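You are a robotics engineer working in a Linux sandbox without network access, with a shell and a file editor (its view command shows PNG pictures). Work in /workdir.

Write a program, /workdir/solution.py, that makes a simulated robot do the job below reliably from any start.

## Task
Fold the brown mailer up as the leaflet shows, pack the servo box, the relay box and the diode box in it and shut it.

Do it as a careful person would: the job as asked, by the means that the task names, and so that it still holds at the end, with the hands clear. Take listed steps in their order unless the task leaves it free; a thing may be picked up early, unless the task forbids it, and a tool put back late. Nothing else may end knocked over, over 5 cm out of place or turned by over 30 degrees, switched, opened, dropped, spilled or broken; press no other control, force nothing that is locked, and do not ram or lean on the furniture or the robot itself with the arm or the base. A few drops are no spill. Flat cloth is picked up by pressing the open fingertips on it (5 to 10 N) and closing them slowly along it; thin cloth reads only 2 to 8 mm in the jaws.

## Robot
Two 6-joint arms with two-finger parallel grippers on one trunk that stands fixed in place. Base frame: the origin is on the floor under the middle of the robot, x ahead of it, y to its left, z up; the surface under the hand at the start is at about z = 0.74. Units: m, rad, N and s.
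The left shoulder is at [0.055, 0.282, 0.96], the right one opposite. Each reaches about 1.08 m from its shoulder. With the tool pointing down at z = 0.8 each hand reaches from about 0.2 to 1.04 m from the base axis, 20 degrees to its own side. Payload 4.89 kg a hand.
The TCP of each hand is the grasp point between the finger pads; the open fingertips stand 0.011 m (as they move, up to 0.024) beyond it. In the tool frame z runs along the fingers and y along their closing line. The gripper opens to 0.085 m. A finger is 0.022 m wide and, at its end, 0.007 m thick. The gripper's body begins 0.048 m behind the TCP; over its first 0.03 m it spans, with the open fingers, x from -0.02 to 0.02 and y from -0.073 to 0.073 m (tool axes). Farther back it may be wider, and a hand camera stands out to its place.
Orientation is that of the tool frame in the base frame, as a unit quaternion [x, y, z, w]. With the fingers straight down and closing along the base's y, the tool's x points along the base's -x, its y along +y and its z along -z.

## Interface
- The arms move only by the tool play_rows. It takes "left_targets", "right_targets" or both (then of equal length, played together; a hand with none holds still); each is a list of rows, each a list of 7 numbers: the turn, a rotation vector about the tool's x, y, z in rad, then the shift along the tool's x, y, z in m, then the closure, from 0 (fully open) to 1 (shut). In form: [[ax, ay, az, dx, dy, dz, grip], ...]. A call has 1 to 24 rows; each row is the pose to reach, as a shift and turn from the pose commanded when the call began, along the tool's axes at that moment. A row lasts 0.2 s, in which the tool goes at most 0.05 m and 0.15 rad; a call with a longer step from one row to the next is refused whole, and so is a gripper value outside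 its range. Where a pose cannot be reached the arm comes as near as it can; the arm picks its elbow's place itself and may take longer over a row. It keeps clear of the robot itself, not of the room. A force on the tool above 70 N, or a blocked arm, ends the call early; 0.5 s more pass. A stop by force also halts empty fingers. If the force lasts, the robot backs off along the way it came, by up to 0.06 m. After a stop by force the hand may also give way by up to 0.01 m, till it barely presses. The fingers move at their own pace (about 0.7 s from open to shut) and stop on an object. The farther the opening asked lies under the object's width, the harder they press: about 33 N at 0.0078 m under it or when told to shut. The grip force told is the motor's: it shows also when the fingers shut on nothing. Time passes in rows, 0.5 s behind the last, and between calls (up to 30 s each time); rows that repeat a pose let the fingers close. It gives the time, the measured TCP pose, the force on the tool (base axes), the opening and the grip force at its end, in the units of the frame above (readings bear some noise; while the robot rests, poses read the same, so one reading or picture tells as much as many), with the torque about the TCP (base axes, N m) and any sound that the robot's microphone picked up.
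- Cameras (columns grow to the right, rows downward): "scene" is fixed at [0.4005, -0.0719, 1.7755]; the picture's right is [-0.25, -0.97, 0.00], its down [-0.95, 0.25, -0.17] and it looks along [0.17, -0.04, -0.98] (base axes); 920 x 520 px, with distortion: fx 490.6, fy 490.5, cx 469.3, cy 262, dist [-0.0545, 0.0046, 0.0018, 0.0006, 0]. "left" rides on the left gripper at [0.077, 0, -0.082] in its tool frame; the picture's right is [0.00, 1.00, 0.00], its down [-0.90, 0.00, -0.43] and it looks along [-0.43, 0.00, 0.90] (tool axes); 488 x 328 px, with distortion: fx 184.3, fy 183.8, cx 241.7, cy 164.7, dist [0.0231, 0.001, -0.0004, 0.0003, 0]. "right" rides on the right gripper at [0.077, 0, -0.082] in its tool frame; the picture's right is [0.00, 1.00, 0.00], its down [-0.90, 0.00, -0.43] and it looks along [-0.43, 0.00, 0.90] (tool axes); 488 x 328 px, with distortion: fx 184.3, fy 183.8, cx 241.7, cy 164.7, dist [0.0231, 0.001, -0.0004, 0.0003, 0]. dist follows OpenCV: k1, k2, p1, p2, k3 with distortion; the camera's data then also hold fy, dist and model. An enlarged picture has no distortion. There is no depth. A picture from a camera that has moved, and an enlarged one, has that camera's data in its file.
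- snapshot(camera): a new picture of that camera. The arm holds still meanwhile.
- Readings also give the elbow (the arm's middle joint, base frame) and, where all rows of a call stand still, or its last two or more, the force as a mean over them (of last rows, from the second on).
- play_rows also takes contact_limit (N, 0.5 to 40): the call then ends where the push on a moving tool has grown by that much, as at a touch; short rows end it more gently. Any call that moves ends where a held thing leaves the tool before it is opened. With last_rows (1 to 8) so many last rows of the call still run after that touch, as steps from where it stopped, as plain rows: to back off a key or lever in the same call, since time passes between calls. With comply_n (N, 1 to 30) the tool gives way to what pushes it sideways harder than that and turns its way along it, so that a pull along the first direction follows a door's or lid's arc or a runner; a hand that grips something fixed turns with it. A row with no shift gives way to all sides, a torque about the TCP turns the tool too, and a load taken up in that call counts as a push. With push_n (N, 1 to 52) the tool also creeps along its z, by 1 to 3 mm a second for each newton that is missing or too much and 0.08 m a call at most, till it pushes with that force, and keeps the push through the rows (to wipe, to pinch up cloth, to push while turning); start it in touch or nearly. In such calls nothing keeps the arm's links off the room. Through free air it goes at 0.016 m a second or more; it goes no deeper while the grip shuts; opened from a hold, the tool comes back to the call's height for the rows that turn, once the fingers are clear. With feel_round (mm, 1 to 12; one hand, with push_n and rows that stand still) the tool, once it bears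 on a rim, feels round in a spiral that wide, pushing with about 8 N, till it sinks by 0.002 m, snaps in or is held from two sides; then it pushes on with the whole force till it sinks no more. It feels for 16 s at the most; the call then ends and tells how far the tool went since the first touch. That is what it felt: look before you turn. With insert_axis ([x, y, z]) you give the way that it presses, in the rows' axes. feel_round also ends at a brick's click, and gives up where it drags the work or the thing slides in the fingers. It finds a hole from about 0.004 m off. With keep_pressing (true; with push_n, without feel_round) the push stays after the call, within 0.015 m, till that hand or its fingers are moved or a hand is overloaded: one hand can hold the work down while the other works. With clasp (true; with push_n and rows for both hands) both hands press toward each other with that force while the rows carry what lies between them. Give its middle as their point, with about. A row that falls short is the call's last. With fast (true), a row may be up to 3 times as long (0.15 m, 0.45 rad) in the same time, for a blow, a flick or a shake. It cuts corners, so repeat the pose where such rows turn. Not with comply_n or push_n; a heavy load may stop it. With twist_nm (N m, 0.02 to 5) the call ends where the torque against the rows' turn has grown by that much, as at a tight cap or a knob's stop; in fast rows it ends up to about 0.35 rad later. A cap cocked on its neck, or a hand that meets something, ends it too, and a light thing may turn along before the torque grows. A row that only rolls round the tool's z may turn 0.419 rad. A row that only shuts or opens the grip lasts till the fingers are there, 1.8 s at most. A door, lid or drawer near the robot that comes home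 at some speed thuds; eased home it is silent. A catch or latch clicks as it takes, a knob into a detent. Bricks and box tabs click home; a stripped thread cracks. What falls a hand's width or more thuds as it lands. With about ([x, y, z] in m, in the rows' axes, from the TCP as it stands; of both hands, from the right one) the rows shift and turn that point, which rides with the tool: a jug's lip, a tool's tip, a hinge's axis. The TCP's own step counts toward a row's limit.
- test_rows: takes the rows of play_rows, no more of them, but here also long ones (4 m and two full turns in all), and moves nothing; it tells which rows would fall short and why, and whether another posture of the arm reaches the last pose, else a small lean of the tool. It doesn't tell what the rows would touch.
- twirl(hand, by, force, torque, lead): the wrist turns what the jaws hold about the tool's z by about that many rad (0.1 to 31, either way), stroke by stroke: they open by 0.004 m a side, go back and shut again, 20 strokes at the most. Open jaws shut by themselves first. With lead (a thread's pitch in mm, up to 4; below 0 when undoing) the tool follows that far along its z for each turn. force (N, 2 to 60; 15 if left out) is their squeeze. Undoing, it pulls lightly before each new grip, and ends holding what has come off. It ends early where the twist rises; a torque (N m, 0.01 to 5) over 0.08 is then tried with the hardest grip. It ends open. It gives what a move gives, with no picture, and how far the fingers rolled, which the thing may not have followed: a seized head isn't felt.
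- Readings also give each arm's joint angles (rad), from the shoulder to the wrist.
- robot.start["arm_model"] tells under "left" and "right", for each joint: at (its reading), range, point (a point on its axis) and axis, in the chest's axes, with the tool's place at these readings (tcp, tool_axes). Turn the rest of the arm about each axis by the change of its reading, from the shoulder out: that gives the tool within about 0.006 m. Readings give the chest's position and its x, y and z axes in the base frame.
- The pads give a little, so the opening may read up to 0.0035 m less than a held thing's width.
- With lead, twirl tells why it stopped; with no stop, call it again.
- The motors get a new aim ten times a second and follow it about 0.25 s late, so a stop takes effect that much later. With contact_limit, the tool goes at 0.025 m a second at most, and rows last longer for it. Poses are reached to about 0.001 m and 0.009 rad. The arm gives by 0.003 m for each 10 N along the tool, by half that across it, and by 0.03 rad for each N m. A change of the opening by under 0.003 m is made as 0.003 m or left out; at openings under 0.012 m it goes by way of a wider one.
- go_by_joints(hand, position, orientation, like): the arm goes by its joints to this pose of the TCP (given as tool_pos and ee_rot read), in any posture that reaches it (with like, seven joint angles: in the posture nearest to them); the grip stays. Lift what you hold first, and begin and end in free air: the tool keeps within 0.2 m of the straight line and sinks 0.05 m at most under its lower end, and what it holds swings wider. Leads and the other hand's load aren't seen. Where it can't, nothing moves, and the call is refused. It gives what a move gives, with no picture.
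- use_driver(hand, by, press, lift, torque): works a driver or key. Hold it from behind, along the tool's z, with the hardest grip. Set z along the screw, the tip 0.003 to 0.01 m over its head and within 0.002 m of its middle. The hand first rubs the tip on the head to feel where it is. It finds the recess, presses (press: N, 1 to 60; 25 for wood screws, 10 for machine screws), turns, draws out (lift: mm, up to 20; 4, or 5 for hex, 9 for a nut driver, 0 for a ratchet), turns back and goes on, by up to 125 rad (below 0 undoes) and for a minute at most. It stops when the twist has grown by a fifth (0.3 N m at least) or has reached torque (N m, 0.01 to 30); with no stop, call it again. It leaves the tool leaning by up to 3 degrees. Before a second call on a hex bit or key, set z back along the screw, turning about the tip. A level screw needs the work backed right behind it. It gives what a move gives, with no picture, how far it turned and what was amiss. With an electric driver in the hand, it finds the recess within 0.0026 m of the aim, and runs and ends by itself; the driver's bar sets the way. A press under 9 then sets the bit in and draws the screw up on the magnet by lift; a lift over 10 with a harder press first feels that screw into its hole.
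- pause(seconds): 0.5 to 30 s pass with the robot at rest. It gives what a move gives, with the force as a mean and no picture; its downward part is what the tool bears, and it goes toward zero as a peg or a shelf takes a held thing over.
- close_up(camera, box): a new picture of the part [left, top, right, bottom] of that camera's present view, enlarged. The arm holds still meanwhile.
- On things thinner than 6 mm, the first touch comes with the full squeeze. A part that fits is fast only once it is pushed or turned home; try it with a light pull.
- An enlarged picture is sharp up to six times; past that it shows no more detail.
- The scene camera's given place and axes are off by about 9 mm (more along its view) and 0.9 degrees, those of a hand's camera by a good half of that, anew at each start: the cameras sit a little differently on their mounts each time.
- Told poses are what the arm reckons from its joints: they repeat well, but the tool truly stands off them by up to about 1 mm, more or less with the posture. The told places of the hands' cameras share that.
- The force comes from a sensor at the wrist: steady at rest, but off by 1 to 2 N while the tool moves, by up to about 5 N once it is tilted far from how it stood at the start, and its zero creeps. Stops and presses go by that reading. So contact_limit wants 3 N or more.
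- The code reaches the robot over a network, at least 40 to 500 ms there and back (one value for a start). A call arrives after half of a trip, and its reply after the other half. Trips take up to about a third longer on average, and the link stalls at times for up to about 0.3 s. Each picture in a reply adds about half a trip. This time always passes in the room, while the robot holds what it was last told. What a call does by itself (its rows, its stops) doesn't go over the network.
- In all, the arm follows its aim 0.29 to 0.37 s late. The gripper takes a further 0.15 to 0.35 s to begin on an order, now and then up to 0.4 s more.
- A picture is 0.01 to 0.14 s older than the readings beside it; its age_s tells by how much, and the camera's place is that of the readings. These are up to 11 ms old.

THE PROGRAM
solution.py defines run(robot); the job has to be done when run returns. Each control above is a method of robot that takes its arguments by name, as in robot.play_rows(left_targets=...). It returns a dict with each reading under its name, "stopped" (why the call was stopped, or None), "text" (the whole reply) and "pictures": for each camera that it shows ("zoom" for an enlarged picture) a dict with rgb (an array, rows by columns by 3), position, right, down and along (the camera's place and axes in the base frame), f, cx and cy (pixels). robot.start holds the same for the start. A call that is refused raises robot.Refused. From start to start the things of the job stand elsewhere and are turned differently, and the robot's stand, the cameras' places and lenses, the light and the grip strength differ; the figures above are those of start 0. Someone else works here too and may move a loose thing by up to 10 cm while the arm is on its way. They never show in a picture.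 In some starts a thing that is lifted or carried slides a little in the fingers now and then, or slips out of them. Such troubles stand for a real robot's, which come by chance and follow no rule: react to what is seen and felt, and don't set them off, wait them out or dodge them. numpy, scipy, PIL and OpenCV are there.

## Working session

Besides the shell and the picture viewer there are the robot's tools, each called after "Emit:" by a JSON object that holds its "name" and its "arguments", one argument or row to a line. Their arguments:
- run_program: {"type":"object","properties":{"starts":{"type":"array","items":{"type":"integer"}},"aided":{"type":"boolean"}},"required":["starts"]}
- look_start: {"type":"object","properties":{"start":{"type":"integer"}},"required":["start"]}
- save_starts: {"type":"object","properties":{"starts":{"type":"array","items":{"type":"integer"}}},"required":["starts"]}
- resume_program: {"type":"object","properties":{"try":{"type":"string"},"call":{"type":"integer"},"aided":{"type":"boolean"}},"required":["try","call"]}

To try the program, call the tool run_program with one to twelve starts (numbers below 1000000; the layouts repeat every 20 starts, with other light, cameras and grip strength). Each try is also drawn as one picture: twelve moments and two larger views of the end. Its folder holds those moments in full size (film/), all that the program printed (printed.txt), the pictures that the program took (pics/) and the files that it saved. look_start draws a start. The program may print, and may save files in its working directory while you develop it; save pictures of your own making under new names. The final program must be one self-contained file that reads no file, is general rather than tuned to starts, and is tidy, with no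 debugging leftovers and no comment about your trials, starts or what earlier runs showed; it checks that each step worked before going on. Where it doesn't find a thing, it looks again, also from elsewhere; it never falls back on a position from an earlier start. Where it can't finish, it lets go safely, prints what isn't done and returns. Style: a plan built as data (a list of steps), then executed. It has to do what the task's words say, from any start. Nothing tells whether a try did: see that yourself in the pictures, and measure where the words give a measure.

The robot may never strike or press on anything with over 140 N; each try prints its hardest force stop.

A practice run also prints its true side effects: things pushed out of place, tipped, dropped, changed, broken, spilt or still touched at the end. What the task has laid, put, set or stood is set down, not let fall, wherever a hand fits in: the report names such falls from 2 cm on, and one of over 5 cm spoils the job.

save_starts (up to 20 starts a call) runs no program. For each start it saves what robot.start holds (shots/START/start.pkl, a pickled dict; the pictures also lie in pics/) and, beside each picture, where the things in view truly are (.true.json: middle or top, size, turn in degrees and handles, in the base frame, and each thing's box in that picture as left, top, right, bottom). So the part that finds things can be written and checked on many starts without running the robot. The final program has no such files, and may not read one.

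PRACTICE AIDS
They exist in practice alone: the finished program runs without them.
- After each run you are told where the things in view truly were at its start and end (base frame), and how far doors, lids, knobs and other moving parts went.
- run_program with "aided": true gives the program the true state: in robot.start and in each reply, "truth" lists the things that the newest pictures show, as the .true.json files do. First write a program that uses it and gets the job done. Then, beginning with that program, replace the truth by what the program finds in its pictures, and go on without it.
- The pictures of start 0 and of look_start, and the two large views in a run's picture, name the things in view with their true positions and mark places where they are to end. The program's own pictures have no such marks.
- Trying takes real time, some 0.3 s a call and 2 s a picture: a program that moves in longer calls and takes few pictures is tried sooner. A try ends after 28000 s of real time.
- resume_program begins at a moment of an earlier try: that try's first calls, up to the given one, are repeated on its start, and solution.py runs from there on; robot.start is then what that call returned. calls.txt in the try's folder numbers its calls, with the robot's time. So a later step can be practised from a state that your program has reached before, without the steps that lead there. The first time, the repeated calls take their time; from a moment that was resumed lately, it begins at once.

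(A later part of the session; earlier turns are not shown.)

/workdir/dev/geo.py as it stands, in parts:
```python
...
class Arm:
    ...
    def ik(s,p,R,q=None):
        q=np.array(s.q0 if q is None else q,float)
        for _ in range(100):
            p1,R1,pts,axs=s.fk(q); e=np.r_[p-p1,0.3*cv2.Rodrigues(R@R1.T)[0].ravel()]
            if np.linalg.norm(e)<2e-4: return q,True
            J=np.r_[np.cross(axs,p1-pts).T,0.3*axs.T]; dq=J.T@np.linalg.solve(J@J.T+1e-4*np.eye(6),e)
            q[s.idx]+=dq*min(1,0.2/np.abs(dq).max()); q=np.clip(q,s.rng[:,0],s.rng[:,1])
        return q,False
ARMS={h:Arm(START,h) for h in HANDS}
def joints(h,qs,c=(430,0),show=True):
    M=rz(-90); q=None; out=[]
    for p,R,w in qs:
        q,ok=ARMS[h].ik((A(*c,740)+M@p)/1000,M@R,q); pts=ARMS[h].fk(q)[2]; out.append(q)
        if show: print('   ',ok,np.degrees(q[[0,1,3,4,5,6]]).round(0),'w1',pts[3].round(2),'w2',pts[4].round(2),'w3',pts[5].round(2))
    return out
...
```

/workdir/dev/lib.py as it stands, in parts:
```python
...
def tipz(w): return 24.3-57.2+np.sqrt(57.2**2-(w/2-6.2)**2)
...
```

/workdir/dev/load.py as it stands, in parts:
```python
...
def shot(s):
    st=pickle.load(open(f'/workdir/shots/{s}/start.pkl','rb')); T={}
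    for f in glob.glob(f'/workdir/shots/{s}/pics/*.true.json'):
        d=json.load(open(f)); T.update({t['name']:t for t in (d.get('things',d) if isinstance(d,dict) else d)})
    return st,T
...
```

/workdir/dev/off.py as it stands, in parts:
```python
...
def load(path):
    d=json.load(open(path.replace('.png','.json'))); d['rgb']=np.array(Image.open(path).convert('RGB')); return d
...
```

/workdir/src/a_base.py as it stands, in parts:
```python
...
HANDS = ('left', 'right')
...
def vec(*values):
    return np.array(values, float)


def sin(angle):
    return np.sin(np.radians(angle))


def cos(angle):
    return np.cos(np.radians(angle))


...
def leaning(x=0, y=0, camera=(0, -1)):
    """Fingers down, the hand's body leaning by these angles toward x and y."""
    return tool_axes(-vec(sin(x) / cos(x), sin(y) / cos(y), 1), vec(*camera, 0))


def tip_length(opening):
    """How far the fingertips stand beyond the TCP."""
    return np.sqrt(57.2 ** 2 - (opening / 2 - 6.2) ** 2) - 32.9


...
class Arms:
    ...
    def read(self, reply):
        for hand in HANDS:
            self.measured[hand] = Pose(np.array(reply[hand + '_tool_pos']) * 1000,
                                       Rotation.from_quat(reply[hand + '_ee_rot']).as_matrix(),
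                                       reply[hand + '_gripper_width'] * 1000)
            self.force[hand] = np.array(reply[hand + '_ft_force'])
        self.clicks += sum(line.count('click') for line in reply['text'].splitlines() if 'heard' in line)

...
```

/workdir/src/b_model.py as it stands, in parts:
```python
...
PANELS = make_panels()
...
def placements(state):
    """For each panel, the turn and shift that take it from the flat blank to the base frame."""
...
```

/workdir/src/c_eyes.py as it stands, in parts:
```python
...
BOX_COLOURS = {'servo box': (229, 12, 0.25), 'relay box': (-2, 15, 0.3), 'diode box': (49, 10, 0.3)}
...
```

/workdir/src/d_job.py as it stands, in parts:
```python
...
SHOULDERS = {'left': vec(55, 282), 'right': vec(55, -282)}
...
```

```bash
cd /workdir && cut -c1-250 runs/036_start16/log.txt | sed -n 20,58p | grep -v "^ *[0-9]* [0-9]* .*F.*F.*\] $" ; cut -c1-140 runs/036_start16/log.txt | sed -n 22,44p; cat runs/036_start16/printed.txt | cut -c1-250; python3 - <<'E'
exec(open('dev/load.py').read())
for s in range(20):
    st,T=shot(s); m=T['brown mailer']
    print(s,'mailer',(np.array(m['centre'][:2])*1000).round(),round(m['yaw']),*[f"{n[0]} {(np.array(T[n]['centre'][:2])*1000).astype(int)} R{np.linalg.norm(np.array(T[n]['centre'][:2])*1000-SHOULDERS['right']):.0f} L{np.linalg.norm(np.array(T[n]['centre'][:2])*1000-SHOULDERS['left']):.0f}" for n in BOX_COLOURS if n in T], 'leaf',(np.array(T['mailer leaflet']['centre'][:2])*1000).round() if 'mailer leaflet' in T else '')
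E
```

```text
  BOX 18 relay box True [ 391.2 -437.8   90. ] (36, 62, 21) 0.94 err [-7.8  2.2  0. ] tilt 0
STEP 2 call 18 t 23 set the diode box aside
 TRY 1
  BOX 20 diode box True [ 565.4 -309.   114. ] (36, 62, 21) 0.89 err [-8.6 -1.   0. ] tilt 0
  BOX 22 diode box True [ 566.8 -308.9  113.5] (36, 62, 21) 0.89 err [-7.2 -0.9 -0.5] tilt 0
   STOP 27 stopped in row 1 (right hand): the force on the tool changed by as much as was asked; the 
  BOX 31 diode box True [ 390.9 -548.6   90. ] (36, 62, 21) 0.90 err [-9.1  2.4  0. ] tilt 0
STEP 3 call 31 t 41 set the servo box aside
 TRY 1
  BOX 33 servo box True [576.5 201.8  88. ] (36, 62, 21) 0.90 err [-7.5  2.8  1. ] tilt 0
  BOX 35 servo box True [577.7 201.5  87. ] (36, 62, 21) 0.90 err [-6.3  2.5  0. ] tilt 0
     40 59 r* [393.6 226.6  39.9] w35.6 F[-0.4  0.5  0.2] l [-407.8 -353.2  300.3] w85.2 F[0.6 0.  0.3] ["right hand out of reach, approached as far as the arm can: row 3 (row 3: the arm would meet the robot's body; short by 0.026 m and 0.0 rad)"]
     41 60 r* [394.7 227.1  39.7] w35.6 F[-0.4  0.5  0.2] l [-407.8 -353.3  300.3] w85.2 F[0.2 0.3 0. ] ["right hand out of reach, approached as far as the arm can: row 1 (row 1: the arm would meet the robot's body; short by 0.027 m and 0.0 rad)"]
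     42 61 r* [394.7 227.1  39.7] w35.6 F[-0.6  0.4  0.1] l [-407.8 -353.3  300.3] w85.2 F[0.7 0.4 0.3] ["right hand out of reach, approached as far as the arm can: row 1 (row 1: the arm would meet the robot's body; short by 0.028 m and 0.0 rad)"]
     43 62 r* [394.7 227.1  39.7] w35.6 F[-0.4  0.3  0.2] l [-407.8 -353.3  300.3] w85.2 F[ 0.8  0.4 -0.2] ["right hand out of reach, approached as far as the arm can: row 1 (row 1: the arm would meet the robot's body; short by 0.028 m and 0.0 rad)"]
     44 63 r* [394.7 227.1  39.7] w35.6 F[-0.7  0.2  0.1] l [-407.8 -353.3  300.3] w85.2 F[ 0.2  0.4 -0.1] ["right hand out of reach, approached as far as the arm can: row 1 (row 1: the arm would meet the robot's body; short by 0.028 m and 0.0 rad)"]
     47 66 r* [394.7 227.1  39.7] w35.6 F[-0.5  0.4  0.3] l [-407.2 -353.2  320. ] w85.2 F[-0.1  0.1 -0.8] ["right hand out of reach, approached as far as the arm can: row 1 (row 1: the arm would meet the robot's body; short by 0.037 m and 0.0 rad)"]
  BOX 50 servo box True [ 316.7 -467.6   89. ] (36, 62, 21) 0.92 err [-7.3  2.4 -1. ] tilt 0
STEP 2 call 18 t 23 set the diode box aside
 TRY 1
     19 25 r* [112.3 316.8 130.6] w85.2 F[0.2 0.1 0.2] l [-407.9 -353.4  300.2] w85.2 F[-0.   0.5 -0.2] 
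  BOX 20 diode box True [ 565.4 -309.   114. ] (36, 62, 21) 0.89 err [-8.6 -1.   0. ] tilt 0
     21 26 r* [113.9 317.4  61.2] w85.2 F[-0.2  0.6  0.7] l [-407.8 -353.2  300.3] w85.2 F[-0.2  0.5 -0.2] 
  BOX 22 diode box True [ 566.8 -308.9  113.5] (36, 62, 21) 0.89 err [-7.2 -0.9 -0.5] tilt 0
     23 28 r* [113.5 318.1  32.6] w60.0 F[-0.4  0.5  0.4] l [-407.8 -353.3  300.3] w85.2 F[0.4 0.3 0. ] 
     24 30 r* [113.2 318.5  11.4] w60.0 F[-0.   0.6  0.2] l [-407.8 -353.3  300.3] w85.2 F[-0.1  0.6 -0.1] 
     25 32 r* [113.2 318.5   7.3] w35.2 F[-0.   0.4  0.3] l [-407.8 -353.3  300.3] w85.2 F[-0.1  0.9 -0.1] 
     26 35 r* [412.2 337.8  15.7] w35.2 F[-0.2  0.2  0.2] l [-407.7 -353.1  300.3] w85.2 F[0.  0.3 0.1] 
     27 36 r* [412.3 337.6   7.1] w35.2 F[-0.2  0.6  0.9] l [-407.8 -353.3  300.3] w85.2 F[ 0.2  0.5 -0.1] 
   STOP 27 stopped in row 1 (right hand): the force on the tool changed by as much as was asked; the 
     28 38 r* [411.4 338.4   8.4] w43.6 F[-0.2  0.4  0.2] l [-407.8 -353.3  300.3] w85.2 F[ 0.3 -0.   0.2] 
     29 40 r* [411.9 337.4  68. ] w43.6 F[-0.1  0.1 -0.2] l [-407.8 -353.3  300.3] w85.2 F[0.  0.3 0.1] 
     30 41 r* [412.5 338.7 130.5] w85.2 F[0.3 0.3 0. ] l [-407.8 -353.3  300.3] w85.2 F[0.  0.3 0.2] 
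  BOX 31 diode box True [ 390.9 -548.6   90. ] (36, 62, 21) 0.90 err [-9.1  2.4  0. ] tilt 0
STEP 3 call 31 t 41 set the servo box aside
 TRY 1
     32 45 r* [-283.5    5.2  131.7] w85.2 F[0.2 0.4 0. ] l [-407.9 -353.5  300.2] w85.2 F[0.  0.8 0. ] 
  BOX 33 servo box True [576.5 201.8  88. ] (36, 62, 21) 0.90 err [-7.5  2.8  1. ] tilt 0
     34 46 r* [-286.6    1.7   60.8] w85.2 F[0.1 0.3 0.2] l [-407.9 -353.2  300.2] w85.2 F[ 0.2  0.5 -0.1] 
  BOX 35 servo box True [577.7 201.5  87. ] (36, 62, 21) 0.90 err [-6.3  2.5  0. ] tilt 0
     36 48 r* [-287.2    1.9   33.3] w60.4 F[ 0.2  0.3 -0.1] l [-407.8 -353.3  300.3] w85.2 F[0.4 0.7 0.1] 
Trouble in "set the servo box aside": out of reach, approached as far as the arm can: row 1
FAILED 12 fold the right back ear in call 179
slide the mailer to the work place x2; fold the right back ear in x3 t 266
(414.0,-56.2,-90.0) FW=90 BW=76 LFE=-33 LBE=-26 RFE=-33
0 mailer [500.   3.] 60 s [686 195] R791 L637 r [ 629 -172] R584 L732 d [ 833 -203] R782 L917 leaf [902.  82.]
1 mailer [609. -21.] -17 s [488 227] R668 L436 r [ 565 -199] R517 L701 d [ 770 -225] R717 L877 leaf 
2 mailer [519. -56.] -68 s [644 207] R766 L594 r [ 381 -240] R329 L615 d [ 720 -198] R670 L820 leaf 
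3 mailer [519. -23.] -105 s [540 261] R728 L485 r [ 566 -235] R513 L727 d [ 762 -288] R707 L908 leaf 
4 mailer [562. -49.] 23 s [677 185] R778 L630 r [ 778 -175] R731 L855 d [825  -1] R820 L820 leaf 
5 mailer [454. -36.] -72 s [531 243] R709 L478 r [ 560 -257] R506 L739 d [ 744 -198] R694 L840 leaf [895.  71.]
6 mailer [598. 170.] -141 s [465 380] R779 L422 r [ 440 -116] R419 L554 d [558 -82] R541 L621 leaf 
7 mailer [487.  14.] -74 s [512 260] R709 L458 r [ 389 -207] R342 L592 d [ 574 -245] R520 L740 leaf 
8 mailer [562.  87.] -88 s [386 163] R555 L352 r [753 -94] R723 L793 d [ 476 -172] R435 L619 leaf 
9 mailer [611.  83.] 158 s [578 288] R774 L523 r [ 796 -201] R745 L885 d [ 353 -112] R343 L494 leaf 
10 mailer [644.  45.] -81 s [437 158] R583 L402 r [ 591 -189] R544 L714 d [ 858 -139] R816 L907 leaf 
11 mailer [632.  24.] -101 s [496 204] R656 L448 r [ 520 -228] R468 L690 d [ 819 -196] R769 L901 leaf 
12 mailer [661. -79.] 45 s [858 205] R939 L807 r [ 579 -308] R525 L789 d [ 870 -124] R830 L911 leaf 
13 mailer [629. -19.] 64 s [608 172] R715 L564 r [ 642 -252] R588 L794 d [ 747 -285] R692 L895 leaf 
14 mailer [ 578. -123.] 17 s [767 105] R810 L734 r [ 530 -310] R476 L759 d [ 785 -280] R730 L921 leaf 
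15 mailer [525. 100.] -150 s [587 298] R787 L532 r [ 511 -240] R458 L693 d [ 711 -204] R661 L816 leaf [885.  88.]
16 mailer [403. -27.] -130 s [584 199] R715 L535 r [ 402 -273] R347 L655 d [ 574 -308] R520 L786 leaf [839. -36.]
17 mailer [791.  49.] 115 s [564 207] R706 L514 r [ 651 -286] R596 L823 d [ 750 -349] R698 L939 leaf 
18 mailer [464. -25.] 48 s [501 220] R672 L450 r [ 645 -159] R603 L737 d [ 646 -267] R591 L807 leaf [849. -37.]
19 mailer [603.  -8.] -56 s [465 240] R664 L412 r [ 533 -202] R485 L680 d [ 838 -121] R799 L881 leaf 
```

```bash
cd /workdir && cat dev/chk.py; cat dev/fake.py; grep -h "out of reach" runs/03[46]_start12/log.txt | cut -c1-260 | head -8
```

```text
exec(open('/workdir/dev/geo.py').read())
rows=[r for r in pickle.load(open('/tmp/rows.pkl','rb')) if r[2]]
q={h:None for h in HANDS}; out={}
for i,(tag,P,hs) in enumerate(rows):
    o=out.setdefault(tag,dict(cl=999,ik=0,jump=0,at=None))
    if i%2==0:
        c=clearance(P['left'],P['right'])
        if c<o['cl']: o['cl']=round(c); o['at']=[(P[h][0]).round(0).tolist() for h in HANDS]
    for h in hs:
        n,ok=ARMS[h].ik(P[h][0]/1000,P[h][1],q[h]); o['ik']+=not ok
        if q[h] is not None: o['jump']=max(o['jump'],round(np.degrees(abs(n-q[h]).max())))
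        q[h]=n
for t,o in out.items(): print(t,o)
"""Dry run: a fake robot that only follows rows; vision is stubbed. Reports clearances and IK."""
exec(open('/workdir/dev/load.py').read())
class Fake:
    class Refused(Exception): pass
    def __init__(s,st):
        s.start=st; s.p={h:Pose(np.array(st[h+'_tool_pos'])*1000,Rotation.from_quat(st[h+'_ee_rot']).as_matrix(),85.) for h in HANDS}; s.F={h:np.zeros(3) for h in HANDS}; s.t=0; s.rows=[]; s.grip=0; s.tag=''
    def play_rows(s,**k):
        p0=dict(s.p); hs=[h for h in HANDS if h+'_targets' in k]; n=len(k[hs[0]+'_targets']); assert 1<=n<=24
        for i in range(n):
            for h in hs:
                r=np.array(k[h+'_targets'][i]); q=Pose(p0[h].tcp+p0[h].axes@r[3:6]*1000,p0[h].axes@cv2.Rodrigues(r[:3])[0],85*(1-r[6]))
                assert np.linalg.norm(q.tcp-s.p[h].tcp)<50 and np.linalg.norm(s.p[h].turn_to(q))<.15
                s.p[h]=q; s.F[h]=Z*k.get('push_n',0)
            s.rows.append((s.tag,dict(s.p),hs))
        s.t+=.2*n+.8; rep={'text':'','stopped':None}
        for h in HANDS: rep.update({h+'_tool_pos':s.p[h].tcp/1000,h+'_ee_rot':Rotation.from_matrix(s.p[h].axes).as_quat(),h+'_gripper_width':max(s.p[h].opening,36 if abs(s.p[h].opening-28)<.01 else 0)/1000,h+'_ft_force':s.F[h]})
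        return rep
    def snapshot(s,camera): return s.start
def dry(start=16,place=None):
    st,T=shot(start); r=Fake(st); job=Job(r); survey(job); print(job.work_place)
    globals().update(see_box=lambda *a:True); Job.look=lambda *a,**k:None
    for step in PLAN[1:]:
        r.tag=step.words; t=r.t
        if 'calibrate' in step.words: job.state=flat_blank(*(place or job.work_place),-90); continue
        if 'again' in step.words: continue
        step.action(job)
        if step.check and step.check.__class__ is not partial and step.check.__closure__:
            c={k:v.cell_contents for k,v in zip(step.check.__code__.co_freevars,step.check.__closure__)}; job.stand_by(c['hand'])
            r.rows.append(('state',dict(job.state),None))
            job.state.update({n:{'break the back crease':18,'raise the back wall':64,'raise the front wall':62}.get(step.words,{'lid':-23 if 'crease' in step.words else 90,'tuck flap':52 if 'crease' in step.words else 90}.get(n,88)) for n in c['angles']})
        elif 'pack' in step.words: job.stand_by('right')
        print(f'{r.t-t:5.0f}',step.words)
    print(r.t); return r
if __name__=='__main__': r=dry(); pickle.dump([(t,{h:tuple(p) for h,p in q.items()} if hs else q,hs) for t,q,hs in r.rows],open('/tmp/rows.pkl','wb'))
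      32 50 r* [245.4  47.7 129.4] w84.8 F[-0.9 -0.4  0.1] l [228.8 628.  298.8] w85.2 F[-0.3 -0.5  0. ] ['right hand out of reach, approached as far as the arm can: row 14 (row 14: joint 3 at its end (1 is at the shoulder); short by 0.01 m and 0.0 rad)']
      38 57 r* [243.3  48.3 149.3] w84.8 F[ 0.6  0.4 -0.1] l [229.4 628.9 299.3] w85.2 F[-0.1 -0.1  0.1] ['right hand out of reach, approached as far as the arm can: row 1 (row 1: joint 3 at its end (1 is at the shoulder); short by 0.036 m and 0.035 rad)']
      42 61 r* [242.2  48.3 160.1] w84.8 F[ 0.4  0.  -0.3] l [229.1 628.8 319.4] w85.2 F[-0.1 -0.3 -0.1] ['right hand out of reach, approached as far as the arm can: row 1 (row 1: joint 3 at its end (1 is at the shoulder); short by 0.009 m and 0.0 rad)']
      44 63 r* [242.2  48.3 160.1] w84.8 F[ 0.4  0.1 -0.8] l [230.  627.6 298.9] w85.2 F[-0.4 -0.4  0.2] ['right hand out of reach, approached as far as the arm can: row 1 (row 1: joint 3 at its end (1 is at the shoulder); short by 0.035 m and 0.035 rad)']
      48 68 r* [241.5  48.7 169.1] w84.8 F[ 0.6 -0.5  0.1] l [229.3 627.6 318.3] w85.2 F[ 0.1 -0.1 -0.3] ['right hand out of reach, approached as far as the arm can: row 1 (row 1: joint 3 at its end (1 is at the shoulder); short by 0.01 m and 0.0 rad)']
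      50 70 r* [242.9  49.2 168.3] w84.8 F[ 0.4 -0.2 -0.1] l [228.6 627.9 299.4] w85.2 F[-0.3 -0.3  0.4] ['right hand out of reach, approached as far as the arm can: row 1 (row 1: joint 3 at its end (1 is at the shoulder); short by 0.035 m and 0.035 rad)']
      54 74 r* [241.7  49.7 177.6] w84.8 F[ 0.5  0.2 -0.4] l [228.5 627.8 318.9] w85.2 F[ 0.1 -0.4 -0.4] ['right hand out of reach, approached as far as the arm can: row 1 (row 1: joint 3 at its end (1 is at the shoulder); short by 0.01 m and 0.0 rad)']
      56 76 r* [242.2  49.6 176.6] w84.8 F[-0.1 -0.1  0.6] l [229.  628.7 299.3] w85.2 F[ 0.2 -0.4  0.6] ['right hand out of reach, approached as far as the arm can: row 1 (row 1: joint 3 at its end (1 is at the shoulder); short by 0.036 m and 0.035 rad)']
```

```bash
cd /workdir && cat dev/geo.py | head -70; python3 - <<'E'
exec(open('/workdir/dev/geo.py').read())
A=ARMS['right']
for lean in (0,10,20):
  for z in (765,800,850,880,950,1030):
    out=[]
    for ang in (-20,10,40):
        d=vec(cos(ang),sin(ang),0); q=None; r=600
        while r<1100:
            n,ok=A.ik(vec(*(SHOULDERS['right']+d[:2]*r),z)/1000,leaning(*(-lean*d[:2]),(-1,0)),q)
            if not ok: break
            q=n; r+=5
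        out.append(r-5)
    print(lean,z,out)
E
```

```text
import sys,glob
for f in ('lib','model'): exec(open(f'/workdir/dev/{f}.py').read())
from scipy.spatial import cKDTree
def sample(poly,st=3):
    p=np.array(poly,np.float32); lo,hi=p.min(0),p.max(0)
    g=np.stack(np.meshgrid(np.arange(lo[0],hi[0]+.1,st),np.arange(lo[1],hi[1]+.1,st)),-1).reshape(-1,2)
    g=[q for q in g if cv2.pointPolygonTest(p,tuple(map(float,q)),False)>=0]
    for a,b in zip(p,np.roll(p,-1,0)): g+=list(np.linspace(a,b,int(np.linalg.norm(b-a)/st)+2))
    return np.c_[np.array(g),np.full(len(g),1.4)]
SAMP={n:sample(v[3]) for n,v in PANELS.items()}
def card(ang): 
    return {n:SAMP[n]@place(n,ang)[0].T+place(n,ang)[1] for n in PANELS}
def hp(w,st=4):
    t=tipz(w); h=w/2; parts={}
    def box(n,x0,x1,y0,y1,z0,z1):
        g=np.meshgrid(*[np.linspace(a,b,max(2,int(abs(b-a)/st)+1)) for a,b in ((x0,x1),(y0,y1),(z0,z1))]); parts.setdefault(n,[]).append(np.stack(g,-1).reshape(-1,3))
    for s in (1,-1):
        box('pad',-11,11,s*h,s*(h+7),t-37,t)
        for d in range(6,45,4): box('stem',-7-d*.14,7+d*.14,s*(h+6),s*(h+13+.42*(d-6)),t-d,t-d)
        box('knuckle',-14,14,s*(h+1),s*(h+31),t-58,t-44)
        for f in np.linspace(0,1,9):
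            y=(h+31)*(1-f)+f*(64+w*.1); z=(t-51)*(1-f)+f*(-66-w*.26); box('link',-16,16,s*(y-12),s*y,z-5,z+5)
            y=(h+7)*(1-f)+f*13; z=(t-44)*(1-f)+f*(-78); box('inner',-19,19,s*(y-6),s*(y+6),z-3,z+3)
    box('body',-20,20,-17,17,-60,-48); box('body',-30,30,-43,43,-110,-66); box('block',-56,-31,-17,17,-140,-82); box('cam',62,100,-17,17,-115,-80)
    for z in range(-290,-100,6):
        a=np.linspace(0,2*np.pi,48); r=40 if z>-170 else 48; parts.setdefault('wrist',[]).append(np.c_[r*np.cos(a),r*np.sin(a),np.full(48,z)])
    return {k:np.vstack(v) for k,v in parts.items()}
def world(q): return {k:q[0]+v@q[1].T for k,v in hp(q[2]).items()}
def report(q,ang,oth=None,lim=14,tag=''):
    H=world(q); C=card(ang); out=[]
    if oth is not None: C['HAND']=np.vstack(list(world(oth).values()))
    for n,c in C.items():
        T=cKDTree(c); best=sorted((T.query(v,distance_upper_bound=60)[0].min()-1.4,k) for k,v in H.items())
        b=[f'{k}:{d:.0f}' for d,k in best if d<lim and k!='stem'][:3]
        if b: out.append(n+'['+' '.join(b)+']')
    lo=min((v[:,2].min(),k) for k,v in H.items() if k not in('pad','stem'))
    if lo[0]<25: out.append(f'table[{lo[1]}:{lo[0]:.0f}]')
    print(tag,' '.join(out))
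START=pickle.load(open('/workdir/shots/16/start.pkl','rb'))
class Arm:
    def __init__(s,start,h):
        m=start['arm_model'][h]; s.q0=np.array(m['at']); s.rng=np.array(m['range']); s.P=np.array(m['point'])+A(*start['chest position']); s.W=np.array(m['axis'],float)
        s.tcp=np.array(m['tcp'])+A(*start['chest position']); s.R=np.array(m['tool_axes']).T
        u,_,v=np.linalg.svd(s.R); s.R=u@v; s.idx=[0,1,3,4,5,6]
    def fk(s,q):
        R=np.eye(3); t=np.zeros(3); pts=[]; axs=[]
        for i in s.idx:
            w=s.W[i]/np.linalg.norm(s.W[i]); pts.append(R@s.P[i]+t); axs.append(R@w)
            Ri=cv2.Rodrigues(w*(q[i]-s.q0[i]))[0]; t=t+R@(s.P[i]-Ri@s.P[i]); R=R@Ri
        return R@s.tcp+t,R@s.R,np.array(pts),np.array(axs)
    def ik(s,p,R,q=None):
        q=np.array(s.q0 if q is None else q,float)
        for _ in range(100):
            p1,R1,pts,axs=s.fk(q); e=np.r_[p-p1,0.3*cv2.Rodrigues(R@R1.T)[0].ravel()]
            if np.linalg.norm(e)<2e-4: return q,True
            J=np.r_[np.cross(axs,p1-pts).T,0.3*axs.T]; dq=J.T@np.linalg.solve(J@J.T+1e-4*np.eye(6),e)
            q[s.idx]+=dq*min(1,0.2/np.abs(dq).max()); q=np.clip(q,s.rng[:,0],s.rng[:,1])
        return q,False
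ARMS={h:Arm(START,h) for h in HANDS}
def joints(h,qs,c=(430,0),show=True):
    M=rz(-90); q=None; out=[]
    for p,R,w in qs:
        q,ok=ARMS[h].ik((A(*c,740)+M@p)/1000,M@R,q); pts=ARMS[h].fk(q)[2]; out.append(q)
        if show: print('   ',ok,np.degrees(q[[0,1,3,4,5,6]]).round(0),'w1',pts[3].round(2),'w2',pts[4].round(2),'w3',pts[5].round(2))
    return out
_H={}
def margin(q,T,oth=None):
    if q[2] not in _H:
        H=hp(q[2],6); far=np.vstack([v for k,v in H.items() if k not in('pad','stem')]); d=tipz(q[2])-far[:,2]
        _H[q[2]]=(far,np.interp(d,[40,130,300],[1,1.4,3]))Traceback (most recent call last):
  File "<stdin>", line 7, in <module>
NameError: name 'vec' is not defined
```

```bash
cd /workdir && python3 - <<'E'
s=open('dev/geo.py').read()
hp=s[s.index('def hp('):s.index('def world')].replace('tipz(w)','tip_length(w)')
arm=s[s.index('START=pickle'):s.index('def joints(')].replace("A(*start['chest position'])","np.array(start['chest position'])")
open('dev/kin.py','w').write('''exec(open('/workdir/dev/load.py').read())
from scipy.spatial import cKDTree
'''+hp+arm+'''
def _samp(poly,st=3):
    p=np.array(poly[:,:2],np.float32); lo,hi=p.min(0),p.max(0)
    g=np.stack(np.meshgrid(np.arange(lo[0],hi[0]+.1,st),np.arange(lo[1],hi[1]+.1,st)),-1).reshape(-1,2)
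    g=[q for q in g if cv2.pointPolygonTest(p,tuple(map(float,q)),False)>=0]
    for a,b in zip(p,np.roll(p,-1,0)): g+=list(np.linspace(a,b,int(np.linalg.norm(b-a)/st)+2))
    return np.c_[np.array(g),np.full(len(g),1.4)]
SAMP={n:_samp(p.outline) for n,p in PANELS.items()}
def world(q): return {k:q[0]+v@q[1].T for k,v in hp(q[2]).items()}
def report(q,state,oth=None,lim=10,tag=''):
    H=world(q); C={n:SAMP[n]@R.T+t for n,(R,t) in placements(state).items()}; out=[]
    if oth is not None: C['HAND']=np.vstack(list(world(oth).values()))
    for n,c in C.items():
        T=cKDTree(c); best=sorted((T.query(v,distance_upper_bound=60)[0].min()-1.4,k) for k,v in H.items())
        b=[f'{k}:{d:.0f}' for d,k in best if d<lim][:3]
        if b: out.append(n+'['+' '.join(b)+']')
    print(tag,' '.join(out))
''')
E
python3 - <<'E'
exec(open('/workdir/dev/kin.py').read())
A=ARMS['right']; print(np.degrees(A.rng).round())
for lean in (0,10,20):
  for z in (725,765,800,850,880,950,1030):
    out=[]
    for ang in (-20,10,40):
        d=vec(cos(ang),sin(ang),0); q=None; r=600
        while r<1100:
            n,ok=A.ik(vec(*(SHOULDERS['right']+d[:2]*r),z)/1000,leaning(*(-lean*d[:2]),(-1,0)),q)
            if not ok: break
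            q=n; r+=5
        out.append(r-5)
    print(lean,z,out)
E
```

```text
[[-170.  170.]
 [ -95.  112.]
 [   0.    0.]
 [   2.  164.]
 [ -66.  273.]
 [-170.  170.]
 [-175.  175.]]
0 725 [965, 895, 835]
0 765 [965, 895, 830]
0 800 [965, 890, 830]
0 850 [955, 885, 820]
0 880 [950, 880, 815]
0 950 [935, 860, 800]
0 1030 [905, 835, 770]
10 725 [1010, 935, 875]
10 765 [1005, 935, 875]
10 800 [1005, 935, 870]
10 850 [1000, 930, 865]
10 880 [995, 925, 860]
10 950 [980, 910, 845]
10 1030 [955, 880, 820]
20 725 [1045, 970, 905]
20 765 [1045, 970, 910]
20 800 [1045, 970, 910]
20 850 [1040, 965, 905]
20 880 [1035, 965, 900]
20 950 [1025, 950, 885]
20 1030 [1000, 930, 865]
```

```bash
cd /workdir && python3 - <<'E'
exec(open('/workdir/dev/kin.py').read())
for h in HANDS:
    A=ARMS[h]; print(h); print(np.c_[A.P,A.W].round(3)); print(A.q0)
A=ARMS['right']; C=A.P[0][:2]*1000
for lean in (0,15):
  for z in (765,880,1030):
    out=[]
    for ang in (-20,10,40,70):
        d=vec(cos(ang),sin(ang),0); q=None; r=600
        while r<1100:
            n,ok=A.ik(vec(*(C+d[:2]*r),z)/1000,leaning(*(-lean*d[:2]),(-1,0)),q)
            if not ok: break
            q=n; r+=5
        out.append(r-5)
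    print(lean,z,out)
for s in range(20):
    st,T=shot(s)
    print(s,np.array(st['chest position']).round(3),np.array(st['arm_model']['right']['point'][0]).round(3),*[f"{n[0]} R{np.linalg.norm(np.array(T[n]['centre'][:2])*1000-C):.0f} L{np.linalg.norm(np.array(T[n]['centre'][:2])*1000-C*(1,-1)):.0f}" for n in BOX_COLOURS if n in T])
E
```

```text
left
[[ 0.06  0.42  0.96  0.    0.   -1.  ]
 [ 0.01  0.29  0.96  0.36  0.93  0.  ]
 [ 0.01  0.29  0.96  0.    0.    0.  ]
 [ 0.15  0.38  1.37  0.36  0.93  0.  ]
 [ 0.51  0.24  1.3  -0.36 -0.93  0.  ]
 [ 0.46  0.12  1.3   0.93 -0.36  0.  ]
 [ 0.55  0.09  1.2  -0.    0.    1.  ]]
[0.36 0.22 0.   1.54 1.76 1.57 0.36]
right
[[ 0.06 -0.42  0.96  0.    0.    1.  ]
 [ 0.08 -0.28  0.96  0.14  0.99  0.  ]
 [ 0.08 -0.28  0.96  0.    0.    0.  ]
 [ 0.06 -0.41  1.39  0.14  0.99  0.  ]
 [ 0.43 -0.47  1.29 -0.14 -0.99  0.  ]
 [ 0.45 -0.34  1.29 -0.99  0.14 -0.  ]
 [ 0.55 -0.35  1.19  0.   -0.   -1.  ]]
[-0.14 -0.01  0.    1.83  1.82  1.57 -0.14]
0 765 [925, 925, 925, 925]
0 880 [910, 910, 910, 910]
0 1030 [865, 865, 865, 865]
15 765 [985, 985, 985, 985]
15 880 [975, 975, 975, 975]
15 1030 [935, 935, 935, 935]
0 [-0.    0.    0.96] [ 0.06 -0.42  0.  ] s R878 L665 r R621 L821 d R803 L993
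1 [-0.    0.    0.96] [ 0.06 -0.42  0.  ] s R776 L470 r R551 L799 d R736 L959
2 [-0.    0.    0.96] [ 0.06 -0.42  0.  ] s R857 L622 r R368 L734 d R696 L904
3 [-0.   -0.    0.96] [ 0.06 -0.42  0.  ] s R833 L506 r R539 L828 d R714 L997
4 [0.   0.   0.96] [ 0.06 -0.42  0.  ] s R864 L660 r R759 L933 d R872 L873
5 [-0.   -0.    0.96] [ 0.06 -0.42  0.  ] s R813 L503 r R526 L842 d R719 L922
6 [0.   0.   0.96] [ 0.06 -0.42  0.  ] s R897 L407 r R487 L657 d R602 L707
7 [-0.    0.    0.96] [ 0.06 -0.42  0.  ] s R817 L480 r R392 L708 d R543 L841
8 [ 0.   -0.    0.96] [ 0.06 -0.42  0.  ] s R668 L415 r R766 L863 d R484 L724
9 [-0.    0.    0.96] [ 0.06 -0.42  0.  ] s R877 L535 r R768 L963 d R425 L608
10 [-0.    0.    0.96] [ 0.06 -0.42  0.  ] s R690 L459 r R579 L808 d R846 L974
11 [0.   0.   0.96] [ 0.06 -0.42  0.  ] s R761 L487 r R499 L795 d R791 L978
12 [0.   0.   0.96] [ 0.06 -0.42  0.  ] s R1014 L827 r R531 L894 d R862 L976
13 [0.   0.   0.96] [ 0.06 -0.42  0.  ] s R807 L602 r R606 L889 d R700 L985
14 [-0.    0.    0.96] [ 0.06 -0.42  0.  ] s R881 L774 r R483 L868 d R738 L1008
15 [0.   0.   0.96] [ 0.06 -0.42  0.  ] s R891 L541 r R486 L800 d R686 L902
16 [-0.   -0.    0.96] [ 0.06 -0.42  0.  ] s R811 L569 r R372 L773 d R526 L891
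17 [0.   0.   0.96] [ 0.06 -0.42  0.  ] s R805 L547 r R606 L921 d R694 L1033
18 [ 0.   -0.    0.96] [ 0.06 -0.42  0.  ] s R777 L484 r R641 L823 d R606 L903
19 [0.   0.   0.96] [ 0.06 -0.42  0.  ] s R775 L443 r R521 L782 d R834 L948
```

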